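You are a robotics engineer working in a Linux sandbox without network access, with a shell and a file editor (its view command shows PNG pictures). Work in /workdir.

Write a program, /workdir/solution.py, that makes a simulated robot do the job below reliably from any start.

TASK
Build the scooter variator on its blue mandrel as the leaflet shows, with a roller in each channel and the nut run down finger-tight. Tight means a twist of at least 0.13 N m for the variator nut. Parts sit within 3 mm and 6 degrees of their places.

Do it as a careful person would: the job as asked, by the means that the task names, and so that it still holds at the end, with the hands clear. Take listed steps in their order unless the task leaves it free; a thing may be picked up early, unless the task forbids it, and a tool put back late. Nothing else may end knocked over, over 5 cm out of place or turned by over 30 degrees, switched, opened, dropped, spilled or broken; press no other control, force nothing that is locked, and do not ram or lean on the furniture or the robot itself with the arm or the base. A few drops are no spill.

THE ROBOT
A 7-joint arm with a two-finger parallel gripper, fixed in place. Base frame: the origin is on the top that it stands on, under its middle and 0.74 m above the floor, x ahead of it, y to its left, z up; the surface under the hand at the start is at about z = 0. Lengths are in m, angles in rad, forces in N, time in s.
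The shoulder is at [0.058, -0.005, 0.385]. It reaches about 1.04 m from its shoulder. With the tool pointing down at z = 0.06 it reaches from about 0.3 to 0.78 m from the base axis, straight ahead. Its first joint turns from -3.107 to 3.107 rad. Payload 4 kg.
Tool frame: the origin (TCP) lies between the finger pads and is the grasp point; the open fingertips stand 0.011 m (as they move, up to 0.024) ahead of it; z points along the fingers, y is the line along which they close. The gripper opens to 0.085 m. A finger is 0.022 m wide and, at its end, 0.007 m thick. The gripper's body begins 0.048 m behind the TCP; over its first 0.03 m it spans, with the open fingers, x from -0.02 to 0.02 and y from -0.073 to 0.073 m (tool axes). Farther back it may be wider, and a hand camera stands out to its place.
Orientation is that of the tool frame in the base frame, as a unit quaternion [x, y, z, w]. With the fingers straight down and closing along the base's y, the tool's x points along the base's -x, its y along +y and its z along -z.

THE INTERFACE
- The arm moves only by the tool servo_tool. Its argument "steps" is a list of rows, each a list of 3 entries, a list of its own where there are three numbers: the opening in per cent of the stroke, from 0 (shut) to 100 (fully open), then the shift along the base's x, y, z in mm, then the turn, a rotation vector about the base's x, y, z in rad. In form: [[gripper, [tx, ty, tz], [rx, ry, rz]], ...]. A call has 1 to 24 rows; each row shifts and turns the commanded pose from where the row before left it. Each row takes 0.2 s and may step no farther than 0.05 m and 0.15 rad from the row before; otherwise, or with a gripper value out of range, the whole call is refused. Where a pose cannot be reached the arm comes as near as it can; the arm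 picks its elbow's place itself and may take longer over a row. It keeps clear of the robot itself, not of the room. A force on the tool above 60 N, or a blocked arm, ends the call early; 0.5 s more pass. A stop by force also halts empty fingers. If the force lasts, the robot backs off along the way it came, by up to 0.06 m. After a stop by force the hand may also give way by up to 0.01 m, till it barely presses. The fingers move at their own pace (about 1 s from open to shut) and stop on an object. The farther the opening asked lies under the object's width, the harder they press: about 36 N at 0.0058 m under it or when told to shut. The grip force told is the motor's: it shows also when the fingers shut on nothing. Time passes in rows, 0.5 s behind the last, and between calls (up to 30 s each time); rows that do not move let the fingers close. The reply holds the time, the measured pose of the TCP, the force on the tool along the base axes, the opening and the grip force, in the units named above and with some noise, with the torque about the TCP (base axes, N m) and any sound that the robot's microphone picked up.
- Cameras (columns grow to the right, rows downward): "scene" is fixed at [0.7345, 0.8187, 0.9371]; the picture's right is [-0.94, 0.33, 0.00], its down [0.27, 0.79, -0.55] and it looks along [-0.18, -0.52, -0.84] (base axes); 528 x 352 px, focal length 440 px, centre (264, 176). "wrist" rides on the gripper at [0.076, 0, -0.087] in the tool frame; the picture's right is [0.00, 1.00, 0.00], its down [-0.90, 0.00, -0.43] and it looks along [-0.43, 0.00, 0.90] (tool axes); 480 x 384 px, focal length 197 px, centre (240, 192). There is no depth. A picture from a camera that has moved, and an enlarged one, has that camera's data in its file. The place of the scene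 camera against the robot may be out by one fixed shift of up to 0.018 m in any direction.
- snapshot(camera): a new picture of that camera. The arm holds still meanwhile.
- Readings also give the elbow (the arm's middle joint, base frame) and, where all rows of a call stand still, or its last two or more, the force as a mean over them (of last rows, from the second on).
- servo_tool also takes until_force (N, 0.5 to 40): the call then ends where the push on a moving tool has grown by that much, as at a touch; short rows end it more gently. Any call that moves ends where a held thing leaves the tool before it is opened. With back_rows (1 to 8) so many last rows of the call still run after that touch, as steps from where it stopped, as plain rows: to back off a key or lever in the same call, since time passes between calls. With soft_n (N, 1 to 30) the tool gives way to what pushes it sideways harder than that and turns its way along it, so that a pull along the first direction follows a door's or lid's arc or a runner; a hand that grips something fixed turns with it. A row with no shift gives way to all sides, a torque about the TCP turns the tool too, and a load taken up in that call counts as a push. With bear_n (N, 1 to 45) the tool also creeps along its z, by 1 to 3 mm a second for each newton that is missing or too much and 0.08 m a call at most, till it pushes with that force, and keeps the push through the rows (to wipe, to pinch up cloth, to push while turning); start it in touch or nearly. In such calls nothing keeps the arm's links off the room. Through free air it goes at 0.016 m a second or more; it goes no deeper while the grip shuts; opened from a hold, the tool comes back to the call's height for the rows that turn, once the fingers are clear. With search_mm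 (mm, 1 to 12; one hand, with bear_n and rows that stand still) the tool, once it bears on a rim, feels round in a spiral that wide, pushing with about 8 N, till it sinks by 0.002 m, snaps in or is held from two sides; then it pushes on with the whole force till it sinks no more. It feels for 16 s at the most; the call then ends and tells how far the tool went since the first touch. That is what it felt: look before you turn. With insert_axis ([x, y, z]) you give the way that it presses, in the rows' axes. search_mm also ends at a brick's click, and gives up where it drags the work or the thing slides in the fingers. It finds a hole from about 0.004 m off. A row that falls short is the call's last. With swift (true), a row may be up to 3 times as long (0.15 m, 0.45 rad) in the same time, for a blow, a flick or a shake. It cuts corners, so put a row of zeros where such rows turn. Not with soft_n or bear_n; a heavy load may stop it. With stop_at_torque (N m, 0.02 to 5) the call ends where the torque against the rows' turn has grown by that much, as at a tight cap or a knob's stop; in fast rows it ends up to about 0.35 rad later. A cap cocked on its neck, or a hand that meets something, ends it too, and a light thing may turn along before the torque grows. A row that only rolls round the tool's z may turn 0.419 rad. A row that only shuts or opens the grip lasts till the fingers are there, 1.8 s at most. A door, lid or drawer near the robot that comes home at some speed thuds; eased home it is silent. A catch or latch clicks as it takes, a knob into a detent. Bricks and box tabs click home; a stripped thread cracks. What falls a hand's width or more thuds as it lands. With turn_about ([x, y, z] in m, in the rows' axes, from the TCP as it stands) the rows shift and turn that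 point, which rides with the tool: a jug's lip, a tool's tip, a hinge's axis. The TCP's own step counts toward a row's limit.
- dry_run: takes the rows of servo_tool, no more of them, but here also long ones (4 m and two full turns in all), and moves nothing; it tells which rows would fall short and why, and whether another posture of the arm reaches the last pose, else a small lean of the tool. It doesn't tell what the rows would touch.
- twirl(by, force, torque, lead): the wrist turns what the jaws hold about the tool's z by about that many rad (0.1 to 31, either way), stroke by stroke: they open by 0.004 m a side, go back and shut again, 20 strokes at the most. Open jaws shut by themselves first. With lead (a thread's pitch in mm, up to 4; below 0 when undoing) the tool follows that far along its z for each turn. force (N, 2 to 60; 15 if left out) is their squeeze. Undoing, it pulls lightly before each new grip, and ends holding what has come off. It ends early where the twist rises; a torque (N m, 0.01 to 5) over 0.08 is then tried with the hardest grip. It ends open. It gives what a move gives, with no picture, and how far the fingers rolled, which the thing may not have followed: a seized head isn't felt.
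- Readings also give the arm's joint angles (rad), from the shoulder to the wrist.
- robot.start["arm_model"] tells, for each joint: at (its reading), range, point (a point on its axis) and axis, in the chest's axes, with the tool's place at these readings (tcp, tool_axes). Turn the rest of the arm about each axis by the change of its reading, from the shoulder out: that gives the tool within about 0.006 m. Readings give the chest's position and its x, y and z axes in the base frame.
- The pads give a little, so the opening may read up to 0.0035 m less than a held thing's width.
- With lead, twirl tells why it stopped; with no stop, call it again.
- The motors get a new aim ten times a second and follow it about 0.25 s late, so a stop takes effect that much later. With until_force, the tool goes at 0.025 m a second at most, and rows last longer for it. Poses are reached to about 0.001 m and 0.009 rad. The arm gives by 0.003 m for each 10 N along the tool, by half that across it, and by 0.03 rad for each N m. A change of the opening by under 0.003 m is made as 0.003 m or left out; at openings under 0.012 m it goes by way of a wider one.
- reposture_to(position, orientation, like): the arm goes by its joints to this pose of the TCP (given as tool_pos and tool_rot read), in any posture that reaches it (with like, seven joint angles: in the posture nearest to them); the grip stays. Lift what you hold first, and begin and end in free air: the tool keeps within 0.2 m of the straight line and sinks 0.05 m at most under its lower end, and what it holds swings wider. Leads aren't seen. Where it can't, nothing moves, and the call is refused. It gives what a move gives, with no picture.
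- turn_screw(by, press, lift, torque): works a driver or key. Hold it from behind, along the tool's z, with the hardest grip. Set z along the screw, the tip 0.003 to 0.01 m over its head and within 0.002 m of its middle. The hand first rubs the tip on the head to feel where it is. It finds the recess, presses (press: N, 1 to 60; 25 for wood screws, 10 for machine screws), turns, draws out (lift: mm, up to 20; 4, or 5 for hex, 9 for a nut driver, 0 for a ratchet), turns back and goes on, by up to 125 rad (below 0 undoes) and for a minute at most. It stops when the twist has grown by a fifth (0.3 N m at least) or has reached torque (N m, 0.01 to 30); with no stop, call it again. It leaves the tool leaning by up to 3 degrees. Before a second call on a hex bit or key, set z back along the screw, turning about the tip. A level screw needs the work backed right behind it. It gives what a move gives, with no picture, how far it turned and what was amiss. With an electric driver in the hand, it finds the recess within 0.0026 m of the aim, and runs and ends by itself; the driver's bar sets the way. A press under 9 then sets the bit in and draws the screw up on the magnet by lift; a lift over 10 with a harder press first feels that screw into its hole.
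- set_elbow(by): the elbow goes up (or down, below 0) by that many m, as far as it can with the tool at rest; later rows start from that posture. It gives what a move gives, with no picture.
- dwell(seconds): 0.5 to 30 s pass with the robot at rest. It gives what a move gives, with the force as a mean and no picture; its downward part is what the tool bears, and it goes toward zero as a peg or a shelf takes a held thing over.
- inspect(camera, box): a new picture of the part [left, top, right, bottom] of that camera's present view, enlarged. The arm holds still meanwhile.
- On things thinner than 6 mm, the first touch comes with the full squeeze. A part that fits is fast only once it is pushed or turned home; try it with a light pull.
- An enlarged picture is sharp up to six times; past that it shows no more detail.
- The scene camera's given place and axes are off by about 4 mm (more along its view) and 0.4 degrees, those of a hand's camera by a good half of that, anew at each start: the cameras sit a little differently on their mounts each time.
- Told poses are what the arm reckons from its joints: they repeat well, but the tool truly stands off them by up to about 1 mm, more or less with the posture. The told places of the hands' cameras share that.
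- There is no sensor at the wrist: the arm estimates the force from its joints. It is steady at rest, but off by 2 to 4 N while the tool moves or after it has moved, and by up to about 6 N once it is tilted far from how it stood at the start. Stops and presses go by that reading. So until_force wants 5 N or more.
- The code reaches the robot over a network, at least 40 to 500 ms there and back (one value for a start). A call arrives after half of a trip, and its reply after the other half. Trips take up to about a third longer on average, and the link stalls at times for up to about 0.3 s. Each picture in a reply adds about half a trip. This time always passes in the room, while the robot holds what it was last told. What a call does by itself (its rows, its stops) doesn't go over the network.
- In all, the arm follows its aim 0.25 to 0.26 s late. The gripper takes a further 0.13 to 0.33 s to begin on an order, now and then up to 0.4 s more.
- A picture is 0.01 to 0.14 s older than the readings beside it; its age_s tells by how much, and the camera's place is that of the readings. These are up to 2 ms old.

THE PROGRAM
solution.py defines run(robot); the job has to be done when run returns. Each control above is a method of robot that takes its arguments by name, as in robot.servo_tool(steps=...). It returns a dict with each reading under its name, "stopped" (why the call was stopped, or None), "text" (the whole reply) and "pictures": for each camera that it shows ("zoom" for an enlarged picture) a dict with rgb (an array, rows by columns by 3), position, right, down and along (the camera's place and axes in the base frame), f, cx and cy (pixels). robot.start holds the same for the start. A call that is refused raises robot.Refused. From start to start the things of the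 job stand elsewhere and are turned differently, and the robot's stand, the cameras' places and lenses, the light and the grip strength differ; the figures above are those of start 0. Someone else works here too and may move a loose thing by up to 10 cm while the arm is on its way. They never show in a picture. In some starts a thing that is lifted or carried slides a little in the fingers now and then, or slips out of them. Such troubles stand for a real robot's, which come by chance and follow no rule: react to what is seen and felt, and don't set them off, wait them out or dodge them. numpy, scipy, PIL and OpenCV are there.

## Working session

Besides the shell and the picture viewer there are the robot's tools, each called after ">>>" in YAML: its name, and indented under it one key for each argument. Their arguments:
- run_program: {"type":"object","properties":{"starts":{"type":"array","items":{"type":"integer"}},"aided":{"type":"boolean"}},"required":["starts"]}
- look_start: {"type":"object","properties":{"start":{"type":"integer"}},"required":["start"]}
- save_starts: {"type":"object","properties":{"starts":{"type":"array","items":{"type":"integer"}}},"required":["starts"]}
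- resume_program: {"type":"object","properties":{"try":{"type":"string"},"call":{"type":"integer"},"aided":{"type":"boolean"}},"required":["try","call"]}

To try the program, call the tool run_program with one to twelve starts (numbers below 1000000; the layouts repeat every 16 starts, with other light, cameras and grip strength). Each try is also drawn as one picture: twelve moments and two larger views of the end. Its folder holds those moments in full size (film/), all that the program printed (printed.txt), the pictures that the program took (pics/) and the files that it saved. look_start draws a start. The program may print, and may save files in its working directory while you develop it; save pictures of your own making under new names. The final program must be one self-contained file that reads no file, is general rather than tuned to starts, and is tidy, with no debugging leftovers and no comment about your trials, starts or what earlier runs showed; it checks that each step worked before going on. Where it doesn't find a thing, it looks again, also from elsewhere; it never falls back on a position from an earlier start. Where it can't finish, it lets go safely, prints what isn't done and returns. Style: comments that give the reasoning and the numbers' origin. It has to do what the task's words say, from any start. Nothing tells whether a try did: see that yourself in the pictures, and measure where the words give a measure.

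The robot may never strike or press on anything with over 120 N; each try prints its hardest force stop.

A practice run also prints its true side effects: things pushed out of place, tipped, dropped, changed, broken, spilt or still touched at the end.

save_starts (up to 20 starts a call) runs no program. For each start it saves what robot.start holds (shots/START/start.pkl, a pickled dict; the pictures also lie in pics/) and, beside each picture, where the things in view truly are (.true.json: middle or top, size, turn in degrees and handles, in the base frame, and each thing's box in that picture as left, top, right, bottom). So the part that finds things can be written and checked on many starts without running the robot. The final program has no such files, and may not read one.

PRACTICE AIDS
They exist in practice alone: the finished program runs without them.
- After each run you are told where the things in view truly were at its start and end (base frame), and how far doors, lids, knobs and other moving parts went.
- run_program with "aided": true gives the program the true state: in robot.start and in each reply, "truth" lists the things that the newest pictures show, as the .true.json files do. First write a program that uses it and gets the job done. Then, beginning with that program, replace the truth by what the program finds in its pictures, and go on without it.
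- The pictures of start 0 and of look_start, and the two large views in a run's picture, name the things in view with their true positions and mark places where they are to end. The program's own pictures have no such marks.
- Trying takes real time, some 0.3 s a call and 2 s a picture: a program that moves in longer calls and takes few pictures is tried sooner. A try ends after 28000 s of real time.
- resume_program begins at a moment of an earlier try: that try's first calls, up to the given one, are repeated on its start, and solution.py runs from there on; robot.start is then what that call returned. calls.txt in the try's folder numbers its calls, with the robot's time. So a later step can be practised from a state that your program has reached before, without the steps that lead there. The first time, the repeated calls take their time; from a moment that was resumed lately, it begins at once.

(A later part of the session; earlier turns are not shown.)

```bash
cd /workdir && cat src/50_bench.py src/60_grips.py
```

```text
# ---------------------------------------------------------------------------------------------
# The bench: what lies where, and where there is room for the hand
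# ---------------------------------------------------------------------------------------------

# How a part looks from above: the radius of the largest circle in its patch of colour (mm), its
# chroma less the bench's, its log lightness less the bench's, and the patch's height (mm).
LOOKS = {DOG: (21.6, -0.20, 0.26, -0.21, 8), FINNED: (58.1, -0.21, 0.24, 0.40, 10),
         SHIM: (14.7, 0.12, -0.28, 0.27, 15), BOSS: (13.2, -0.19, 0.20, 0.25, 25),
         SLIDING: (60.2, -0.20, 0.24, 0.07, 23), ROLLER: (10.5, -0.05, -0.55, 0.34, 11),
         RAMP: (41.0, -0.05, -0.32, 0.31, 5), GUIDE: (7.5, 0.50, 0.16, 0.13, 11),
         COLLAR: (12.6, -0.55, 0.54, 0.08, 10), WASHER: (14.6, -0.21, 0.20, 0.55, 15),
         NUT: (11.7, -0.04, -0.31, 0.07, 8)}
BENCH_CHROMA = np.array([0.22, -0.21])   # the brown top in neutral light; measured anew in a run
WALL = 0.34                              # the leaflets' stands are about 0.3 m high


def misfit(part, features):
    """How unlike the part a patch is, in squared spreads."""
    expected = np.array(LOOKS[part][:4])
    return float((((features - expected) / [1.2 + 0.05 * expected[0], 0.09, 0.1, 0.2]) ** 2).sum())


def drum(centre, radius, height):
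    """Points round an upright cylinder that stands on the bench."""
    return np.array([[*(centre + radius * heading(k * np.pi / 8))[:2], z]
                     for k in range(16) for z in (0, height)])


class Sighting:
    """A patch of colour on the bench that may be a part, averaged over the pictures that show it."""

    def __init__(self, p, features, weight):
        self.p, self.features, self.weight = p, features, weight
        self.alone = 1.0        # the share of bare bench round it
        self.setbacks = 0

    @property
    def kind(self):
        return min(LOOKS, key=lambda part: misfit(part, self.features))

    @property
    def height(self):
        return self.kind.height + (0.014 if self.kind in (SHIM, WASHER) else 0.005)

    def merge(self, other):
        self.weight += other.weight
        self.alone = max(self.alone, other.alone)
        self.p = self.p + (other.p - self.p) * other.weight / self.weight
        self.features = self.features + (other.features - self.features) * other.weight / self.weight


class Bench:
    """Sightings of loose things, and a height map of everything else."""

    ORIGIN, CELL, CELLS = np.array([-0.7, -0.8]), 0.004, 480
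    LEVELS = np.r_[0, 0.008, 0.017, np.arange(0.03, 0.155, 0.015), 0.2, 0.25, 0.3, WALL]

    def __init__(self):
        self.chroma = BENCH_CHROMA
        self.sightings = []
        self.gaps = None

    def learn_colour(self, pictures):
        chroma = np.vstack([picture.chroma[::4, ::4].reshape(-1, 2) for picture in pictures])
        for radius in (0.2, 0.12, 0.08):
            self.chroma = np.median(chroma[np.linalg.norm(chroma - self.chroma, axis=1) < radius], 0)

    def bare(self, picture, coolest, also=False):
        """The pixels that show the bench, with its shadows and wooden racks. coolest bounds the
        shift toward grey: sheen on the bench reaches 0.12, the wall in shade begins at 0.08."""
        red, blue = np.moveaxis(cv2.GaussianBlur(picture.chroma, (0, 0), 0.8) - self.chroma, 2, 0)
        labels = ndimage.label(((np.hypot(red, blue) < 0.17) & (blue - red < coolest * 1.41)) | also)[0]
        # Small brown patches are drawings on the leaflets.
        return (labels > 0) & (np.bincount(labels.ravel())[labels] > 3000)

    @staticmethod
    def hues(colour):
        """Masks of the parts' colours, from the chroma less the bench's."""
        red, blue = colour[..., 0], colour[..., 1]
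        cool = (blue - red) / 1.41
        return {"blue": (cool > 0.5) & (blue > 0.25), "red": (red > 0.25) & (blue > -0.1),
                "yellow": (blue < -0.19) & (red > -0.3),
                "grey": (cool > 0.13) & (cool < 0.5) & (blue > 0.45 * cool)}

    def sight(self, picture, known=()):
        """Brings the sightings up to date. known are bodies that aren't loose parts."""
        cell, cells, z = 0.0015, 600, 0.012
        origin = picture.camera.p[:2] - cell * cells / 2
        hand = [picture.tool.apply(box_corners(*box)) for box in hand_boxes(picture.width)[:8]]
        layers = np.dstack([picture.chroma - self.chroma, np.log(picture.smooth.mean(2) + 4),
                            ~picture.silhouette([*hand, *known]), picture.smooth.max(2) > 245,
                            self.bare(picture, 0.12)])
        grid = picture.on_grid(layers, origin, cell, cells, z)
        framed, shown, glare = grid[..., 2] > 1.4, grid[..., 3] > 0.99, grid[..., 4] > 0.5
        bare, hues = grid[..., 5] > 0.5, self.hues(grid)
        rows, columns = np.indices(bare.shape)

        def surroundings(centre, radius):
            u, v = np.round(centre).astype(int)
            reach = int(1.4 * radius + 12)
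            window = np.s_[max(v - reach, 0):max(v + reach, 0), max(u - reach, 0):max(u + reach, 0)]
            return window, np.hypot(columns[window] - u, rows[window] - v)

        empty = bare & shown & ~glare        # glare can bleach metal to the bench's hue
        for old in self.sightings[:]:
            radius = old.features[0] * MM / cell
            at = picture.on_plane(picture.project(old.p), z)[:2]
            window, distance = surroundings((at - origin) / cell, radius)
            inside = distance < radius
            if inside.sum() > 2.5 * radius ** 2 and empty[window][inside].mean() > 0.85:
                self.sightings.remove(old)
        taken = []
        for mask in hues.values():
            for centre, radius in inscribed_circles(mask & shown, cell):
                window, distance = surroundings(centre, radius)
                inside = (distance < radius - 0.5) & mask[window]
                # The ramp plate's rim lies 13 mm outside the circle between its notches.
                rim = radius + (9 if radius * cell > 0.03 and mask is hues["yellow"] else 1)
                ring = (np.abs(distance - rim - 5) < 2) & shown[window]
                bench, other = ring & bare[window], ring & (mask | hues["grey"])[window]
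                # A part has bare bench round it, unlike a leaflet's corner or its drawings.
                if (inside.sum() < 5 or not framed[window][distance < radius + 2].all()
                        or bench.sum() < max(0.35 * ring.sum(), 20, 2 * other.sum())
                        or any(np.linalg.norm(centre - c) < r + 0.5 * radius for c, r in taken)):
                    continue
                features = np.r_[radius * cell / MM, np.median(grid[window][inside][:, :3], 0)]
                features[3] -= np.median(grid[window][bench][:, 2])
                new = Sighting(np.r_[origin + centre * cell, z], features, 0.0)
                if misfit(new.kind, features) < 16:
                    taken.append((centre, radius))
                    new.p = picture.on_plane(picture.project(new.p), LOOKS[new.kind][4] * MM)
                    way = picture.camera.p - new.p
                    # Near and steep views without glare count most.
                    new.weight = (way[2] / (way @ way)) ** 4 * (1.1 - glare[window][inside].mean())
                    new.alone = bench.sum() / ring.sum()
                    self.add(new)

    def add(self, new):
        for old in self.sightings:
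            if (flat_distance(old.p, new.p) < 0.008 + 0.4 * new.features[0] * MM
                    and np.linalg.norm(old.features[1:3] - new.features[1:3]) < 0.3):
                return old.merge(new)
        self.sightings.append(new)

    def forget(self, point, radius):
        self.sightings = [old for old in self.sightings if flat_distance(old.p, point) > radius]

    def candidates(self, part):
        """The sightings that may be this part, likeliest first."""
        def doubt(sighting):
            own = misfit(part, sighting.features)
            return (2 * own - misfit(sighting.kind, sighting.features) + 10 * (1 - sighting.alone)
                    + 2 * sighting.setbacks)

        return sorted((s for s in self.sightings if misfit(part, s.features) < 16), key=doubt)

    def chart(self, pictures, known):
        """Wherever a picture shows bare bench, the line of sight is free. So each cell is as high
        as the lowest level that such a line crosses, and a cell that none crosses is a wall."""
        grid = self.ORIGIN, self.CELL, self.CELLS
        heights = np.full((self.CELLS,) * 2, WALL)
        votes = np.zeros((3, *heights.shape))
        loose = [drum(s.p, s.kind.radius + 0.005, s.height) for s in self.sightings
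                 if s.alone > 0.85]
        for picture in pictures:
            colour = cv2.GaussianBlur(picture.chroma, (0, 0), 0.8) - self.chroma
            accounted = picture.silhouette([*known, *loose])
            free = ndimage.binary_erosion(self.bare(picture, 0.07, accounted), border_value=1)
            for level in self.LEVELS[self.LEVELS < 0.16]:
                crossed = picture.on_grid(free, *grid, level) > 0.9
                heights[crossed] = np.minimum(heights[crossed], level)
            # Racks are nearly the bench's colour, and what lies on them can be seen past.
            wood = (colour[..., 1] < -0.07) & (colour[..., 0] < 0.06) & ~accounted
            for vote, mask, level in zip(votes, (free | True, wood, ~free), (0.01, 0.005, 0.014)):
                vote += picture.on_grid(mask, *grid, level)
        for vote, height in zip(votes[1:], self.LEVELS[1:]):
            heights = np.maximum(heights, height * (vote > 0.6 * votes[0] + 0.1))
        # Most walls are leaflets, which lean back by 20 degrees, or just the bench's edge.
        leaning = np.minimum(heights, np.maximum(self.spacing(heights > 0.02) / np.tan(20 * DEG), 0.017))
        self.heights = heights  # dbg
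        self.gaps = [np.array([self.spacing(chart <= level) for level in self.LEVELS])
                     for chart in (heights, leaning)]

    def spacing(self, mask):
        """For each cell, the distance to the nearest one outside the mask."""
        steps = cv2.distanceTransform(mask.astype(np.uint8), cv2.DIST_L2, 5)
        return np.clip((steps - 0.5) * self.CELL, 0, 1)

    def gap(self, points, leaning=False):
        """The least level distance from the points to anything on the map."""
        column, row = np.clip(np.round((points[:, :2] - self.ORIGIN) / self.CELL).astype(int),
                              0, self.CELLS - 1).T
        level = np.maximum(np.searchsorted(self.LEVELS, points[:, 2]) - 1, 0)
        return float(self.gaps[leaning][level, row, column].min())


def inscribed_circles(mask, cell):
    """Centres and radii (in cells) of the locally largest circles in the mask, largest first.
    They tell touching things apart. Bores, up to 800 mm^2, are filled in first."""
    holes = ndimage.label(~mask)[0]
    filled = mask | (np.bincount(holes.ravel())[holes] * cell ** 2 < 8e-4)
    depth = cv2.distanceTransform(filled.astype(np.uint8), cv2.DIST_L2, 5)
    smooth = cv2.GaussianBlur(depth, (0, 0), 1.5)
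    peaks = (smooth >= cv2.dilate(smooth, np.ones((5, 5)))) & (depth * cell > 0.005)
    peaks &= depth * cell < 0.07
    return [(np.array([u, v]), float(depth[v, u]))
            for v, u in sorted(np.argwhere(peaks), key=lambda at: -smooth[tuple(at)])]


# ---------------------------------------------------------------------------------------------
# How the parts lie and how they are held
# ---------------------------------------------------------------------------------------------

ON_SIDE = turn([0, np.pi / 2, 0])
UPSIDE_DOWN = turn([np.pi, 0, 0])
REST_HEIGHT = 0.014

# How high over a part's underside the fingers end, best first (mm). The large parts are wider
# than the jaws and are held by their hubs; shim and washer stand out over their rails.
FINGER_FLOORS = {DOG: (1.5, 4), FINNED: (21.5,), SHIM: (-4,), BOSS: (15,), SLIDING: (22.7,),
                 ROLLER: (1.5, 5), RAMP: (7.8,), GUIDE: (8.5,), COLLAR: (2, 5), WASHER: (-3,),
                 NUT: (4.5,)}
GRIP_WIDTHS = {DOG: 45.4, FINNED: 30.2, SHIM: 30.2, BOSS: 24, SLIDING: 36.2, ROLLER: 20,
               RAMP: 30.2, GUIDE: 18, COLLAR: 26, WASHER: 28.2, NUT: 19}


def stances(part):
    """The ways in which the part can lie, the usual one first."""
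    attitudes = {ROLLER: [ON_SIDE, np.eye(3)], BOSS: [np.eye(3), ON_SIDE],
                 COLLAR: [np.eye(3), ON_SIDE], NUT: [np.eye(3), UPSIDE_DOWN],
                 GUIDE: [np.eye(3), UPSIDE_DOWN, ON_SIDE, turn([np.pi / 2, 0, 0]),
                         turn([-np.pi / 2, 0, 0])]}
    poses = [part.stance(R) for R in attitudes.get(part, [np.eye(3)])]
    return [upright(REST_HEIGHT * UP), *poses] if part in (SHIM, WASHER) else poses


def righted(part, pose):
    """Rings and the dog are the same either way up: the description whose z points upward."""
    if part in (DOG, SHIM, BOSS, COLLAR, WASHER, ROLLER) and pose.R[2, 2] < 0:
        return pose @ Pose(2 * part.middle, UPSIDE_DOWN)
    return pose


def quarter_turns(part, pose):
    """How many quarter turns the part lacks to lie as it is built in."""
    turns = int(round(righted(part, pose).lean / (np.pi / 2)))
    return 1 - turns if part is ROLLER else turns


def closing_lines(part, pose):
    """The level directions along which the jaws can close on the part, each with its width."""
    width = GRIP_WIDTHS[part] * MM
    if part is GUIDE:
        lines = [(pose.R[:, 1], width), (pose.R[:, 0], 0.014)]
    elif abs(pose.R[2, 2]) > 0.7:
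        lines = [(heading(pose.yaw + angle), width)
                 for angle in np.arange(0, np.pi - 0.01, part.period if part in (DOG, NUT) else 15 * DEG)]
    else:
        lines = [(np.cross(UP, pose.R[:, 2]), width)]
        lines += [(pose.R[:, 2], part.height)] if part is ROLLER else []
    return [(bearing(line), width) for line, width in lines if abs(line[2]) < 0.5]


def fingertips_at(point, yaw, tilt, width):
    """The tool pose that has the middle of the fingertips at the point."""
    R = tool_axes(yaw, tilt)
    return Pose(point - tip_z(width) * R[:, 2], R)


def pinch(fit, yaw, tilt, width, floor, reach=np.inf):
    """The tool pose whose pads end at height floor and cover the part's middle. Tilted pads touch
    it near their lowest corner; their other corner goes at most reach beyond the middle."""
    sine, cosine = abs(np.sin(tilt)), np.cos(tilt)
    inset = min(PAD_HALF_WIDTH * cosine, 0.0025 * cosine / max(sine, 1e-6))
    ahead = min(2 * PAD_HALF_WIDTH * cosine - inset, reach) - PAD_HALF_WIDTH * cosine
    tips = fit.middle + np.sign(tilt) * ahead * heading(yaw)
    return fingertips_at(np.array([*tips[:2], floor + PAD_HALF_WIDTH * sine]), yaw, tilt, width)


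class Grip:
    """A way to take a part: the tool's pose, the part's width there, and the turn about the
    closing line that is to follow before it is set down again (None if it is built in as held)."""

    def __init__(self, tool, width, cost, turn_over=None):
        self.tool, self.width, self.cost, self.turn_over = tool, width, cost, turn_over
        self.opening = width + 0.012


def grips(fit):
    """All grips on the part where it lies, with a cost for being less sure than the best."""
    part, pose = fit.part, righted(fit.part, fit.pose)
    outline = pose.apply(part.corners)
    bottom, lacking = outline[:, 2].min(), quarter_turns(part, pose)
    for line, width in closing_lines(part, pose):
        proper = lacking == 0 and np.isclose(width, part.height if part is ROLLER else GRIP_WIDTHS[part] * MM)
        for yaw in (line + np.pi / 2, line - np.pi / 2):
            for tilt in np.arange(-42, 59, 5) * DEG + 2 * DEG:
                if proper and part is ROLLER:
                    # Its middle lies on the tool's axis, so that any tilt will do for the channel.
                    for cost, depth in enumerate((0.004, 0.0015)):
                        tips = fit.middle + depth * tool_axes(yaw, tilt)[:, 2]
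                        yield Grip(fingertips_at(tips, yaw, tilt, width), width, 0.4 * cost)
                elif lacking == 0:
                    for cost, floor in enumerate(FINGER_FLOORS[part]):
                        tool = pinch(fit, yaw, tilt, width, max(bottom + floor * MM, 0.0004))
                        yield Grip(tool, width, 0.4 * cost, None if proper else 0.0)
                elif abs(tilt) > 30 * DEG:
                    # The side that the fingers point to comes to lie below.
                    ahead = np.sign(tilt) * heading(yaw)
                    turned = pose.turned(np.cross(UP, ahead) * np.pi / 2, fit.middle)
                    if quarter_turns(part, turned) < lacking:
                        reach = ((outline - fit.middle) @ ahead).max() - 0.002
                        tool = pinch(fit, yaw, tilt, width, bottom + 0.002, reach)
                        yield Grip(tool, width, 0.0, -np.sign(tilt) * np.pi / 2)
```

```bash
cd /workdir && cat src/70_job.py
```

```text
# ---------------------------------------------------------------------------------------------
# Getting about, looking, taking and putting down
# ---------------------------------------------------------------------------------------------

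TRAVEL_HEIGHT = 0.22     # of the TCP: what hangs from the fingers then clears the shaft by 25 mm
HOVER = 0.045            # the last look at a part is taken from so far over the grip
TOUCH = 6.0              # N; the force estimate wanders by up to 4 N in a move
SURE = 0.5               # the share of its edges that a part has to show
ON_BENCH = (0.01, 0.01, 0.0004, 0.004, 0.004, 0.3)      # spreads of a fit: x, y, z and turns


class Hand:
    """The arm and its camera, with what is known of the bench."""

    def __init__(self, robot):
        self.arm = Arm(robot)
        self.eye, self.bench = Eye(self.arm), Bench()
        self.mandrel = None
        self.built = []          # (part, pose) of all that sits on the mandrel
        self.held = None         # a Fit in the tool frame
        self.grip = None

    def fixed(self):
        return [(MANDREL, self.mandrel), *self.built] if self.mandrel else []

    def bodies(self):
        """The mandrel and what is built on it, as convex bodies with 3 mm to spare."""
        if not self.mandrel:
            return []
        plate = self.mandrel.apply(box_corners((-0.064, -0.047, 0), (0.064, 0.047, 0.012)))
        stack = [pose.apply(drum(np.zeros(3), part.radius + 0.003, part.height))
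                 for part, pose in self.built]
        return [plate, drum(self.mandrel.p, 0.011, 0.15), *stack]

    def obstacles(self, spare=None):
        """What the hand has to clear on its way down to the bench, but for the part spared."""
        things = [(MANDREL, self.mandrel)] if self.mandrel else []
        things += [(cylinder(part.radius, pose.p[2] + part.height), upright(pose.p * [1, 1, 0]))
                   for part, pose in self.built if part not in (ROLLER, GUIDE)]
        for sighting in self.bench.sightings:
            if not spare or flat_distance(sighting.p, spare.middle) > spare.part.radius + 0.004:
                radius = sighting.kind.radius + (0.002 if sighting.kind is ROLLER else 0)
                things.append((cylinder(radius, sighting.height), upright(sighting.p * [1, 1, 0])))
        return things

    def crowding(self, tool, width, things):
        """0 where the hand has ample room, more where it has less, infinite where it would touch."""
        points = tool.apply(hand_points(width))
        if points[:, 2].min() < 0 or self.arm.posture(tool) is None:
            return np.inf
        gap, cost = 1.0, 0.0
        if self.bench.gaps:
            gap = self.bench.gap(points) - 0.002
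            if gap <= 0:
                gap, cost = self.bench.gap(points, leaning=True) - 0.002, 3.0
        for part, pose in things:
            near = points[points[:, 2] < pose.p[2] + part.height + 0.012]
            if gap > 0 and len(near) and flat_distance(tool.p, pose.p) < 0.4:
                gap = min(gap, part.distance(pose.local(near)).min() - 0.0005)
        return cost + 2 * max(1 - gap / 0.012, 0) ** 2 if gap > 0 else np.inf

    def awkwardness(self, tool):
        """A small cost for postures far from the plain one."""
        yaw, tilt = tool_angles(tool.R)
        return 0.3 * (wrap(yaw - self.arm.polar(tool.p)[1]) / np.pi) ** 2

    def reachable(self, *poses):
        """Asks the robot, which also knows its own stand, whether it can pass through the poses."""
        rows = self.arm.rows(poses)
        return not self.arm.call("dry_run", steps=rows).get("would fall short")

    def travel(self, goal):
        """Straight up, across and straight down to the goal."""
        start = self.arm.tool
        for height in (TRAVEL_HEIGHT, 0.3, WALL + 0.06):
            first, last = (pose.shifted(UP * max(height - pose.p[2], 0)) for pose in (start, goal))
            across = self.arm.arc(first, last)
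            margin = 0.06 if self.held and self.held.part.radius > 0.05 else 0.01
            if not self.bench.gaps or all(
                    self.bench.gap(pose.apply(hand_points(self.arm.width)), leaning=True) > 0.01
                    and self.bench.gap(pose.p[None] - 0.05 * UP, leaning=True) > margin
                    for pose in across[1:-1]):
                break
        self.go([*self.arm.line(start, first), *across, *self.arm.line(last, goal)])

    def go(self, poses):
        stopped = self.arm.follow(poses)
        if stopped:
            raise Setback(stopped)
        miss = self.arm.tool.inverse() @ poses[-1]
        log('  go', len(poses), 'miss', (self.arm.tool.p - poses[-1].p) / MM, Rotation.from_matrix(miss.R).magnitude() / DEG)  # dbg
        if np.linalg.norm(miss.p) > 0.006 or Rotation.from_matrix(miss.R).magnitude() > 3 * DEG:
            raise Setback("the arm fell short of its aim")

    def lower(self, goal, force=TOUCH):
        """Moves gently to the goal. Returns how far short of it something was touched, or None."""
        stopped = self.arm.move(goal, step=0.005, until_force=force)
        log('  lower', stopped, 'miss', (self.arm.tool.p - goal.p) / MM, self.arm.reading['ft_force'])  # dbg
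        if self.held and not self.holding():
            raise Setback("it slipped out")
        return self.arm.tool.p[2] - goal.p[2] if stopped else None

    def holding(self):
        """The pads give by up to 3.5 mm; empty jaws go on shutting."""
        return self.arm.width > self.grip.width - 0.004

    def view(self, point, slant, distance, side=0.0):
        """Brings the camera to see the point from that distance, about so far from the vertical,
        and if it can from that side (0 is the robot's)."""
        azimuth, things = self.arm.polar(point)[1], self.obstacles()
        options = []
        for swing, tilt, off in itertools.product(range(-135, 136, 45), range(-25, 46, 10), (0, 14, 28)):
            R = tool_axes(azimuth + swing * DEG, tilt * DEG)
            angle = (tilt + off) * DEG - CAMERA_DIP
            along = np.sin(angle) * heading(azimuth + swing * DEG) - np.cos(angle) * UP
            wanted = np.sin(slant) * heading(azimuth + side) - np.cos(slant) * UP
            cost = 5 * np.linalg.norm(along - wanted) + abs(swing) / 200 + abs(tilt - 10) / 100 + off / 100
            options.append((cost, Pose(point - distance * along - R @ CAMERA_AT, R)))
        for _, tool in sorted(options, key=lambda option: option[0]):
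            if self.crowding(tool, self.arm.width, things) < 0.01 and self.reachable(tool):
                return self.travel(tool)
        raise Setback("there is no room to look at it")

    def glance(self):
        picture = self.eye.wide()
        self.bench.sight(picture, self.bodies())
        return picture

    def sweep(self, azimuth, spread, twist=0.0):
        """Takes overlapping pictures from 0.52 m up, in three arcs about the robot."""
        pictures = []
        for ring, (radius, tilt, step) in enumerate(((0.33, 0, 32), (0.46, 10, 22), (0.58, 18, 17))):
            count = int(spread * (1 - 0.2 * ring) / (step * DEG) + 0.5)
            for k in range(-count, count + 1)[::1 - 2 * (ring % 2)]:
                at = azimuth + k * step * DEG + twist / 3
                R = tool_axes(at + twist, tilt * DEG)
                tool = Pose(self.arm.at_polar(radius, at, 0.52) - R @ CAMERA_AT, R)
                if self.arm.posture(tool) is not None and self.reachable(tool):
                    with suppress(Setback):      # a picture from short of the aim will do as well
                        self.travel(tool)
                    pictures.append(self.glance())
        return pictures

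    def measure(self, pictures, part, near, reach):
        """Fits the part, lying in any of its ways, within reach of a point."""
        fits = []
        for rank, stance in enumerate(stances(part)):
            start = stance.shifted(near * [1, 1, 0])
            seen_at = pictures[-1].on_plane(pictures[-1].project(near), start.apply(part.middle)[2])
            start = start.shifted((seen_at - near) * [1, 1, 0])
            guesses = spun(part, start, None if abs(stance.R[2, 2]) > 0.7 else part.period or np.pi)
            for guess in search(pictures[-1], part, guesses, reach, self.fixed()):
                fit = refine(pictures, part, guess, ON_BENCH, self.fixed())
                fit.worth -= 0.1 * abs(fit.worth) * (rank > 0)
                fits.append(fit)
        return best_fit(fits) or Fit(part, upright(near))

    def find(self, part):
        """Returns the part's sighting, its fit and the picture that this came from."""
        for round_ in range(4):
            tried = []
            while len(tried) < 5:
                sighting = next((s for s in self.bench.candidates(part) if s not in tried), None)
                if not sighting:
                    break
                tried.append(sighting)
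                self.view(sighting.p, 15 * DEG, 0.33, side=2.0 * (round_ + sighting.setbacks))
                self.glance()
                if sighting not in self.bench.sightings:
                    continue
                picture = self.eye.close(sighting.p, part.radius + 0.03)
                fit = self.measure([picture], part, sighting.p, 0.016)
                rivals = [self.measure([picture], other, sighting.p, 0.016) for other in LOOKS
                          if other is not part and misfit(other, sighting.features) < misfit(part, sighting.features) + 8]
                dbg('find', picture, fit, self.fixed(), [(r.part.name, round(r.share, 2), round(r.worth, 3)) for r in rivals])  # dbg
                if fit.share > SURE and best_fit([fit, *rivals]) is fit:
                    return sighting, fit, picture
                sighting.setbacks += 1
            self.sweep(self.arm.polar(self.mandrel.p)[1], (55 + 15 * round_) * DEG, (-1) ** round_ * 0.5)
        raise GiveUp(f"no {part.name} was found")

    def choose_grip(self, fit, things, further):
        """The best grip that has room. further gives the cost of what is to follow from a grip."""
        options = sorted(grips(fit), key=lambda grip: self.plain_cost(fit, grip))
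        rated = []
        for grip in options:
            cost = self.plain_cost(fit, grip)
            if len(rated) >= 4 and cost > rated[3][0]:
                break
            if self.arm.posture(grip.tool.shifted(UP * (TRAVEL_HEIGHT - grip.tool.p[2]))) is None:
                continue
            if self.crowding(grip.tool, grip.width, things) == np.inf:
                continue
            crowding, grip.opening = min(
                (self.crowding(grip.tool, grip.width + play, things) + extra, grip.width + play)
                for play, extra in ((0.012, 0), (0.006, 0.5)))
            if crowding < np.inf:
                cost += crowding + further(grip)
            if crowding < np.inf and cost < np.inf:
                rated = sorted([*rated, (cost, grip)], key=lambda pair: pair[0])
        for cost, grip in rated:
            if self.reachable(grip.tool.shifted(UP * (TRAVEL_HEIGHT - grip.tool.p[2])), grip.tool):
                log('  grip', 'cost', cost, 'yaw/tilt', wrap(tool_angles(grip.tool.R)[0] - self.arm.polar(grip.tool.p)[1]) / DEG, tool_angles(grip.tool.R)[1] / DEG, 'open', grip.opening, 'turn', grip.turn_over, 'r', self.arm.polar(grip.tool.p)[0])  # dbg
                return grip
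        return None

    def plain_cost(self, fit, grip):
        tilt = tool_angles(grip.tool.R)[1]
        if grip.turn_over:
            return grip.cost + self.awkwardness(grip.tool) + abs(abs(tilt) - 45 * DEG)
        return (grip.cost + self.awkwardness(grip.tool) + (tilt / (30 * DEG)) ** 2
                + (4 if grip.turn_over is not None else 0))

    def take(self, fit, picture, grip):
        """Looks again from just over the part, grips it and lifts it."""
        part = fit.part
        self.arm.set_width(grip.opening)
        self.travel(grip.tool.shifted(HOVER * UP))
        near = self.eye.close(fit.middle, part.radius + 0.015)
        again = best_fit([refine([near], part, guess, ON_BENCH, self.fixed())
                          for guess in search(near, part, [fit.pose], 0.004, self.fixed(), keep=2)])
        dbg('hover', near, again, self.fixed(), again and (again.middle - fit.middle) / MM)  # dbg
        if not again or again.share < 0.7 * min(fit.share, 0.7):
            raise Setback("it isn't where it was")
        change = again.pose @ fit.pose.inverse()
        if part.period == 0 and abs(fit.pose.R[2, 2]) > 0.7:
            tool = grip.tool.shifted(again.middle - fit.middle)
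        else:
            tool = grip.tool.turned(change.yaw * UP, fit.middle).shifted(again.middle - fit.middle)
        self.go(self.arm.line(self.arm.tool, tool.shifted(0.03 * UP)))
        short = self.lower(tool)
        if short is not None and short > 0.0015:
            raise Setback("the fingers met something")
        self.grip = grip
        self.arm.set_width(0.0)
        log('  closed', self.arm.width / MM, 'for', grip.width / MM, self.arm.reading['grip_force'])  # dbg
        if not self.holding() or self.arm.width > grip.width + 0.0015:
            raise Setback("the fingers didn't close on it")
        self.bench.forget(again.middle, part.radius + 0.004)
        pose = self.arm.tool.inverse() @ righted(part, again.pose)
        self.held = Fit(part, pose.shifted([0, -pose.apply(part.middle)[1], 0]))
        self.go(self.arm.line(self.arm.tool, self.arm.tool.shifted(HOVER * UP), step=0.012))

    def look_in_hand(self):
        """Measures how the part sits between the fingers, where it may have slid or swung."""
        part, tool = self.held.part, self.arm.tool
        expected = tool @ self.held.pose
        picture = self.eye.close(expected.apply(part.middle), part.radius + 0.01)
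        spread = (0.003, 0.003, 0.002, 0.05, 0.05, 0.05)
        fit = best_fit([refine([picture], part, guess, spread, self.fixed())
                        for guess in [expected, *search(picture, part, [expected], 0.006, self.fixed())]])
        change = picture.tool.inverse() @ fit.pose
        dbg('hand', picture, fit, self.fixed(), (change.apply(part.middle) - self.held.middle) / MM, Rotation.from_matrix(change.R @ self.held.pose.R.T).as_rotvec() / DEG)  # dbg
        if fit.share < 0.35:
            raise Setback("it can't be made out in the fingers")
        self.held = Fit(part, change)

    def let_go(self):
        self.arm.set_width(self.grip.width + 0.005)
        self.held = None

    def put_aside(self):
        """Sets the held part down where there is room all round, turned over if its grip says so."""
        part, held = self.held.part, self.held.pose
        tilt = tool_angles(self.grip.tool.R)[1] + (self.grip.turn_over or 0)
        things, options = self.obstacles(), []
        azimuth = self.arm.polar(self.mandrel.p)[1]
        for radius, swing in itertools.product(np.arange(0.32, 0.66, 0.03), np.arange(-0.9, 0.9, 0.06)):
            spot = self.arm.at_polar(radius, azimuth + swing, 0.005)
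            room = min(self.bench.gap(spot[None]), flat_distance(spot, self.mandrel.p) - 0.11,
                       *(other.distance(pose.local(spot[None]))[0] for other, pose in things))
            if room > part.radius + 0.01:
                options.append((min(room - part.radius, 0.06) - 0.05 * abs(radius - 0.5), spot))
        for _, spot in sorted(options, key=lambda option: -option[0]):
            for swing in (0, np.pi / 2, -np.pi / 2):
                R = tool_axes(self.arm.polar(spot)[1] + swing, tilt)
                outline = held.apply(part.corners) @ R.T
                middle = R @ held.apply(part.middle)
                tool = Pose([*(spot - middle)[:2], -outline[:, 2].min()], R)
                above = tool.shifted(UP * (TRAVEL_HEIGHT - tool.p[2]))
                if (self.crowding(tool.shifted(0.001 * UP), self.grip.width + 0.005, things) < 1
                        and self.arm.posture(above) is not None and self.reachable(above, tool)):
                    log('  aside', spot, tilt / DEG, swing)  # dbg
                    self.travel(tool.shifted(0.02 * UP))
                    self.lower(tool.shifted(-0.002 * UP))
                    self.let_go()
                    self.bench.add(Sighting(spot, np.array(LOOKS[part][:4]), 1.0))
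                    return self.go(self.arm.line(self.arm.tool, self.arm.tool.shifted(HOVER * UP), step=0.012))
        raise GiveUp(f"there is no room to set the {part.name} down")
```

```bash
cd /workdir && cat src/80_job.py; cat dev/hooks.py dev/sub.py dev/off.py
```

```text
# ---------------------------------------------------------------------------------------------
# The job
# ---------------------------------------------------------------------------------------------

# How high over the bench each part's underside sits when it is built in: the mandrel's shoulder
# and then the parts' lengths. The sliding face goes round the boss.
SEATS = {DOG: 0.024, FINNED: 0.034, SHIM: 0.065, BOSS: 0.067, SLIDING: 0.067, RAMP: 0.102,
         COLLAR: 0.119, WASHER: 0.131, NUT: 0.1335}
THREAD_PITCH = 1.75      # mm, M12
NUT_TORQUE = 0.25        # N m; 0.13 is asked for


class Job(Hand):

    def find_mandrel(self):
        azimuth = self.arm.polar(self.arm.tool.p)[1]
        for swing in (0, 0.5, -0.5, 1.0, -1.0, 0.25, -0.25):
            R = tool_axes(azimuth + swing, 12 * DEG)
            tool = Pose(self.arm.at_polar(0.46, azimuth + swing, 0.52) - R @ CAMERA_AT, R)
            if swing == 0:
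                self.arm.reposture(tool)
                self.bench.learn_colour([self.eye.wide()])
            elif self.reachable(tool):
                self.travel(tool)
            picture, cell = self.eye.wide(), 0.002
            origin = picture.camera.p[:2] - 250 * cell
            colour = picture.on_grid(picture.chroma - self.bench.chroma, origin, cell, 500, 0.009)
            labels, count = ndimage.label(ndimage.binary_closing(Bench.hues(colour)["blue"], iterations=6))
            fits = []
            for label in range(1, count + 1):
                cells = np.argwhere(labels == label)[:, ::-1].astype(np.float32)
                if 0.005 < len(cells) * cell ** 2 < 0.014:         # the plate covers 0.011 m^2
                    guess = upright([*(origin + np.array(cv2.minAreaRect(cells)[0]) * cell), 0])
                    if picture.shows(drum(guess.p, 0.05, 0.03)).all():
                        fits += [refine([picture], MANDREL, pose, (0.01, 0.01, 0.01, 0.01, 0.01, 1))
                                 for pose in search(picture, MANDREL, spun(MANDREL, guess), 0.015)]
            fit = best_fit(fits)
            dbg('mandrel', picture, fit, (), len(fits))  # dbg
            if fit and fit.share > SURE:
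                return upright(fit.pose.p * [1, 1, 0], fit.pose.yaw)
        raise GiveUp("the mandrel wasn't found")

    def map_bench(self, pictures):
        self.bench.sightings = []
        for picture in pictures:
            picture.camera = picture.told @ self.eye.mount
            self.bench.sight(picture, self.bodies())
        self.bench.chart(pictures, self.bodies())

    def calibrate_camera(self):
        """Looks at the mandrel with the hand turned every way, from near and far."""
        azimuth, pictures, fits = self.arm.polar(self.mandrel.p)[1], [], []
        aim = self.mandrel.p + MANDREL.middle
        for swing, tilt, distance in ((0, 25, 0.27), (70, 25, 0.35), (140, 0, 0.28), (100, 0, 0.22),
                                      (0, 0, 0.35), (0, -15, 0.22), (-100, 0, 0.22), (-140, 0, 0.28),
                                      (-70, 25, 0.35), (0, 10, 0.23)):
            R = tool_axes(azimuth + swing * DEG, tilt * DEG)
            tool = Pose(aim - R @ (CAMERA_AT + distance * self.eye.told.R[:, 2]), R)
            if self.crowding(tool, STROKE, self.obstacles()) > 0 or not self.reachable(tool):
                continue
            self.travel(tool)
            picture = self.eye.close(aim, 0.085)
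            fit = best_fit([refine([picture], MANDREL, pose, (0.01, 0.01, 0.01, 0.01, 0.01, 0.1))
                            for pose in search(picture, MANDREL, [self.mandrel], 0.02)])
            dbg('calib', picture, fit, (), '')  # dbg
            if fit and fit.share > SURE:
                pictures.append(picture)
                fits.append(fit)
        if len(fits) < 4:
            raise GiveUp("the mandrel can't be made out")
        self.eye.mount, self.mandrel = calibrate(pictures, fits)
        log('mount', self.eye.mount.p / MM, Rotation.from_matrix(self.eye.mount.R).as_rotvec() / MM, 'mandrel', self.mandrel.p / MM, self.mandrel.yaw / DEG, len(fits))  # dbg

    def get_bearings(self):
        self.mandrel = self.find_mandrel()
        pictures = self.sweep(self.arm.polar(self.mandrel.p)[1], 55 * DEG)
        self.bench.learn_colour(pictures)
        self.map_bench(pictures)
        self.calibrate_camera()
        self.map_bench(pictures)
        dbg_map(self)  # dbg

    def pose_of(self, part):
        return next(pose for other, pose in self.built if other is part)

    def note(self, part, pose):
        self.built = [(other, where) for other, where in self.built if other is not part] + [(part, pose)]

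    def seats(self, part):
        """The poses in which the part may be built in next."""
        if part in (ROLLER, GUIDE):
            face = self.pose_of(SLIDING)
            if part is ROLLER:
                local = [upright([0, 0, 0], (30 + 60 * k) * DEG) @ Pose([0.0305, 0.0075, 0.0195], turn([np.pi / 2, 0, 0]))
                         for k in range(6)]
            else:
                local = [upright([0, 0, 0], 120 * k * DEG) @ Pose([0.0476, 0, 0.0308]) for k in range(3)]
            filled = [pose.apply(part.middle) for other, pose in self.built if other is part]
            return [face @ pose for pose in local
                    if all(flat_distance((face @ pose).apply(part.middle), p) > 0.012 for p in filled)]
        if part is SLIDING:
            # The leaflet's view from above has one post over the middle of the plate's far side.
            away = self.mandrel.R[:, 1] * np.sign(self.mandrel.R[:, 1] @ (self.mandrel.p - self.arm.shoulder))
            yaws = bearing(away) + np.arange(3) * 120 * DEG
        elif part is RAMP:
            yaws = self.pose_of(SLIDING).yaw + np.arange(3) * 120 * DEG
        else:
            yaws = np.arange(12) * 30 * DEG
        return [upright(self.mandrel.p + SEATS[part] * UP, yaw) for yaw in yaws]

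    def placings(self, part, held, width):
        """For a part held so: (cost, its seat, the tool's pose to let go in), best first."""
        options = []
        for seat in self.seats(part)[:1 if part is GUIDE else None]:
            if part is ROLLER:
                middle = seat.apply(part.middle)
                # The fingers are too wide for the channel and stop 1.5 mm over its ribs.
                tips = np.array([*middle[:2], self.pose_of(SLIDING).p[2] + 0.0232])
                tools = [fingertips_at(tips, bearing(middle - self.mandrel.p) + swing, 0.0, width)
                         for swing in (0, np.pi)]
            else:
                tools = [seat @ held.inverse()]
            for tool in tools:
                points, fall = self.mandrel.local(tool.apply(hand_points(width))), 0.0
                points = points[np.hypot(points[:, 0], points[:, 1]) < 0.02]
                # The palm must not come down on the shaft; the part slides the rest of the way.
                while len(points) and MANDREL.distance(points + fall * UP).min() < 0.0012:
                    fall += 0.002
                tool = tool.shifted((fall + 0.002 * (fall > 0)) * UP)
                cost = self.crowding(tool, width + 0.005, []) + self.awkwardness(tool) + 10 * fall
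                if part in (ROLLER, GUIDE) and fall or self.arm.posture(tool.shifted(0.1 * UP)) is None:
                    cost = np.inf
                options.append((cost, seat, tool))
        return sorted(options, key=lambda option: option[0])

    def fetch(self, part):
        """Ends holding the part so that it can be built in."""
        while True:
            sighting, fit, picture = self.find(part)
            things = self.obstacles(spare=fit) + self.rest_under(fit, picture)
            pose = righted(part, fit.pose)

            def further(grip):
                if grip.turn_over is not None:
                    return 0.0
                if part is NUT and abs(tool_angles(grip.tool.R)[1]) > 1 * DEG:
                    return np.inf
                return self.placings(part, grip.tool.inverse() @ pose, grip.width)[0][0]

            grip = self.choose_grip(fit, things, further)
            if not grip:
                sighting.setbacks += 2
                raise Setback("there is no room for the fingers")
            self.take(fit, picture, grip)
            if grip.turn_over is None:
                return
            self.put_aside()

    def rest_under(self, fit, picture):
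        """Shim and washer lie on two rails, which the fingers have to stay beside."""
        if fit.part not in (SHIM, WASHER) or fit.pose.p[2] < REST_HEIGHT / 2:
            return []
        cover = [(fit.part, fit.pose)]
        guesses = spun(REST, upright(fit.pose.p * [1, 1, 0]))
        rest = best_fit([refine([picture], REST, pose, ON_BENCH, cover)
                         for pose in search(picture, REST, guesses, 0.003, cover)])
        dbg('rest', picture, rest, cover, rest.pose.yaw / DEG)  # dbg
        return [(REST, rest.pose)]

    def put_in(self):
        """Lowers the held part into its place and lets go. Returns that place."""
        part = self.held.part
        cost, seat, tool = self.placings(part, self.held.pose, self.grip.width)[0]
        entry = seat.p[2] + 0.014 if part in (ROLLER, GUIDE) else self.mandrel.p[2] + MANDREL.height
        self.travel(tool.shifted(UP * (entry + 0.012 - (tool @ self.held.pose).p[2])))
        for attempt in range(6):
            self.look_in_hand()
            here = self.arm.tool
            _, seat, tool = min(self.placings(part, self.held.pose, self.grip.width), key=lambda option: (
                np.linalg.norm(option[2].R - here.R) + 100 * flat_distance(option[2].p, here.p)))
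            lowest = (tool @ self.held.pose).p[2]
            self.go(self.arm.line(here, tool.shifted(UP * (entry + 0.005 - lowest))))
            onto_seat = part is not ROLLER and abs(lowest - seat.p[2]) < 1e-4
            short = self.lower(tool.shifted(-0.002 * UP * onto_seat))
            reached = (self.arm.tool @ self.held.pose).p[2]
            log('  reached', (reached - seat.p[2]) / MM, 'over seat; planned', (lowest - seat.p[2]) / MM)  # dbg
            if short is None or reached < lowest + 0.002 or part is NUT:
                break
            self.go(self.arm.line(self.arm.tool, self.arm.tool.shifted(UP * (entry + 0.012 - reached)), step=0.01))
        else:
            raise Setback("it won't go into its place")
        if part is NUT:
            return seat
        self.let_go()
        self.back_off()
        return seat

    def back_off(self):
        """Straight up till the fingertips are over the shaft."""
        tool = self.arm.tool
        self.go(self.arm.line(tool, tool.shifted(UP * max(0.19 - tool.p[2], 0.02)), step=0.015))

    def check(self, part, seat):
        """Looks at the part from aslant, where height shows. Returns its fit."""
        self.view(seat.apply(part.middle), 40 * DEG if part not in (ROLLER, GUIDE) else 20 * DEG, 0.24)
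        picture = self.eye.close(seat.apply(part.middle), part.radius + 0.02)
        guesses = [seat.shifted(UP * dz) for dz in np.arange(-0.003, 0.012, 0.0015)]
        if part in (SLIDING, RAMP, DOG, NUT):
            guesses = [guess.turned(UP * angle * DEG, seat.p) for guess in guesses for angle in range(-12, 13, 3)]
        spread = (0.0005, 0.0005, 0.003, 0.01, 0.01, 0.1) if part not in (ROLLER, GUIDE) else (0.003, 0.003, 0.003, 0.1, 0.1, 0.1)
        fit = best_fit([refine([picture], part, guess, spread, self.fixed())
                        for guess in search(picture, part, guesses, 0.001 if part is not ROLLER else 0.005, self.fixed(), keep=4)])
        dbg('check', picture, fit, self.fixed(), seat.local(fit.middle) / MM - part.middle / MM, Rotation.from_matrix(fit.pose.R @ seat.R.T).as_rotvec() / DEG)  # dbg
        return fit

    def tighten(self):
        for _ in range(4):
            reply = self.arm.call("twirl", by=31.0, force=15.0, torque=NUT_TORQUE, lead=THREAD_PITCH)
            log('twirl', reply['text'])  # dbg
            if reply["stopped"]:
                break
        self.held = None
        self.arm.opening = 100 * 0.03 / STROKE
        self.back_off()

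    def recover(self):
        if self.held and self.holding():
            self.back_off()
            self.put_aside()
        else:
            self.held = None
            self.arm.set_width(max(self.arm.width + 0.006, 0.02))
            self.back_off()

    def build_in(self, part):
        for attempt in range(4):
            try:
                log('==', part.name, attempt, 't', self.arm.reading['time'])  # dbg
                self.fetch(part)
                seat = self.put_in()
                if part is NUT:
                    self.tighten()
                self.arm.set_width(STROKE)
                fit = self.check(part, seat)
                self.built.append((part, upright(seat.p, fit.pose.yaw) if part in (SLIDING, RAMP) else seat))
                return
            except Setback as setback:
                print(f"{part.name}: {setback}")
                log('SETBACK', setback)  # dbg
                self.recover()
                self.arm.set_width(STROKE)
        raise GiveUp(f"the {part.name} couldn't be built in")


ORDER = [DOG, FINNED, SHIM, BOSS, SLIDING, *[ROLLER] * 6, RAMP, *[GUIDE] * 3, COLLAR, WASHER, NUT]


def run(robot):
    job = Job(robot)
    try:
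        job.get_bearings()
        for part in ORDER:
            job.build_in(part)
        job.travel(job.arm.tool.shifted(0.1 * UP))
        print("The variator is built.")
    except GiveUp as reason:
        print(f"Not finished: {reason}")


# ---- development hooks ----
import time as _time
_N = [0]
def _fmt(x):
    if isinstance(x, np.ndarray): return '[' + ' '.join('%.1f' % v if abs(v) >= 1 or v == 0 else '%.2f' % v for v in x.ravel()) + ']'
    if isinstance(x, (float, np.floating)): return '%.3g' % x if abs(x) < 100 else '%.0f' % x
    return str(x)
def log(*a):
    with open('log.txt', 'a') as f: f.write(' '.join(_fmt(x) for x in a) + '\n')
def dbg(tag, pic, fit, others, *extra):
    import pickle
    _N[0] += 1
    name = 'd%03d_%s_%s' % (_N[0], tag, fit.part.name.split()[0] if fit else 'none')
    im = pic.rgb.astype(np.uint8).copy()
    if fit:
        P, T = visible_edges(pic, fit.part, fit.pose, others)
        if len(P):
            px, n = edge_normals(pic, fit.pose, P, T); o, su = match_edges(pic, px, n, 3)
            for u, a, b in zip(px, o, su):
                cv2.circle(im, (int(round(u[0])), int(round(u[1]))), 1, (0, 255, 0) if b > 0.5 and abs(a) < 1.6 else (255, 0, 255), -1)
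    cv2.imwrite(name + '.jpg', im[..., ::-1])
    pickle.dump(dict(jpg=cv2.imencode('.png', pic.rgb.astype(np.uint8))[1], told=(pic.told.p, pic.told.R), camera=(pic.camera.p, pic.camera.R), tool=(pic.tool.p, pic.tool.R), f=pic.f, centre=pic.centre, width=pic.width,
                     fit=fit and (fit.part.name, fit.pose.p, fit.pose.R), others=[(p.name, w.p, w.R) for p, w in others]), open(name + '.pkl', 'wb'))
    log(' ', name, *((fit.share, 'at', fit.middle / MM) if fit else ()), *extra)
def dbg_map(job):
    B = job.bench
    im = cv2.applyColorMap((np.sqrt(B.heights / WALL) * 255).astype(np.uint8), cv2.COLORMAP_JET)
    im = cv2.resize(im, None, fx=2, fy=2, interpolation=cv2.INTER_NEAREST)
    for x in B.sightings: cv2.circle(im, tuple(np.round((x.p[:2] - B.ORIGIN) / B.CELL * 2).astype(int).tolist()), int(x.kind.radius / B.CELL * 2), (255, 255, 255), 1)
    cv2.imwrite('map.png', im[::-1][60:760, 250:880])
    log('sightings', [(s.kind.name.split()[0], int(s.p[0] / MM), int(s.p[1] / MM)) for s in B.sightings])
def sub(p,*pairs):
    p='/workdir/src/'+p; s=open(p).read()
    for a,b in pairs:
        assert a in s,(p,a); s=s.replace(a,b)
    open(p,'w').write(s)
def between(p,a,b,new):
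    p='/workdir/src/'+p; s=open(p).read(); i=s.index(a); j=s.index(b,i) if b else len(s)
    open(p,'w').write(s[:i]+new+s[j:])
"offline helpers"
import sys,glob,json,os,time
src=''.join(open(f).read() for f in sorted(glob.glob('/workdir/src/*.py')))
exec(compile(src,'solution','exec'))
from PIL import Image
np.set_printoptions(precision=4,suppress=True,linewidth=200)
NOM=Pose(CAMERA_AT,np.column_stack([[0,1,0],[-np.cos(CAMERA_DIP),0,-np.sin(CAMERA_DIP)],[-np.sin(CAMERA_DIP),0,np.cos(CAMERA_DIP)]]))
def loadpic(path,width=0.085,mount=Pose(np.zeros(3))):
    path=path.replace('.png','')
    j=json.load(open(path+'.json')); d={k:(np.array(v) if isinstance(v,list) else v) for k,v in j.items()}
    d['rgb']=np.array(Image.open(path+'.png').convert('RGB'))
    cam=Pose(d['position'],np.column_stack([d['right'],d['down'],d['along']]))
    p=Picture(d,cam@NOM.inverse(),width,mount); p.path=path; return p
def overlay(pic,part,pose,others=(),s=1,text=''):
    im=cv2.resize(pic.rgb.astype(np.uint8),None,fx=s,fy=s,interpolation=cv2.INTER_CUBIC)
    if pose is not None:
        P,T=visible_edges(pic,part,pose,others)
        if len(P):
            px,n=edge_normals(pic,pose,P,T); o,su=match_edges(pic,px,n,3)
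            for u,a,b in zip((px+0.5)*s-0.5,o,su):
                cv2.circle(im,(int(round(u[0])),int(round(u[1]))),1 if s>1 else 0,(0,255,0) if b>0.5 and abs(a)<1.6 else (255,0,255),-1)
    cv2.putText(im,text,(3,14),0,0.5,(255,255,255),1)
    return im
def sheet(ims,out='/workdir/pics/a.png',cols=4,scale=1):
    ims=list(ims)
    while len(ims)%cols: ims.append(ims[0]*0)
    M=np.vstack([np.hstack(ims[i:i+cols]) for i in range(0,len(ims),cols)])
    if scale!=1: M=cv2.resize(M,None,fx=scale,fy=scale,interpolation=cv2.INTER_AREA)
    Image.fromarray(M).save(out)
def truth(s):
    T={}
    for c in ('scene','wrist'):
        for t in json.load(open(f'/workdir/shots/{s%16}/pics/000_{c}.true.json'))['things']: T[(t['name'],tuple(t['centre']))]=t
    return list(T.values())
import pickle
PARTS={p.name:p for p in (MANDREL,REST,*LOOKS)}
def loaddbg(path):
    if not os.path.exists(path): path=sorted(glob.glob('/workdir/runs/'+path+'*.pkl'))[0]
    d=pickle.load(open(path,'rb')); told=Pose(*d['told'])
    raw=dict(rgb=cv2.imdecode(d['jpg'],1),position=told.p,right=told.R[:,0],down=told.R[:,1],along=told.R[:,2],f=d['f'],cx=d['centre'][0]+.5,cy=d['centre'][1]+.5)
    p=Picture(raw,Pose(*d['tool']),d['width'],told.inverse()@Pose(*d['camera'])); p.path=path
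    p.fit=d['fit'] and Fit(PARTS[d['fit'][0]],Pose(*d['fit'][1:])); p.others=[(PARTS[n],Pose(a,b)) for n,a,b in d['others']]
    return p
def crop(pic,point,half,s,items=(),text=''):
    "enlarged crop round a 3D point with (part,pose) edges drawn"
    c=pic.project(point); A=np.array([[s,0,half*s-c[0]*s],[0,s,half*s-c[1]*s]])
    im=cv2.warpAffine(pic.rgb.astype(np.uint8),A,(int(2*half*s),)*2,flags=cv2.INTER_CUBIC)
    for k,(part,pose) in enumerate(items):
        P=pose.apply(visible_edges(pic,part,pose)[0]) if isinstance(part,Part) else pose.apply(part)
        for u in (pic.project(P)-c+half)*s: cv2.circle(im,(int(round(u[0])),int(round(u[1]))),1,[(0,255,0),(0,255,255),(255,0,255)][k%3],-1)
    cv2.putText(im,text,(3,14),0,0.5,(255,255,255),1)
    return im
```

```bash
cd /workdir; ls runs | tail -30
```

```text
002_start1
003_start1
004_start1
006_start1
007_start1
008_start1
009_start0
009_start2
009_start3
009_start4
009_start5
009_start6
009_start7
009_start8
010_start1
010_start2
011_start1
011_start2
```

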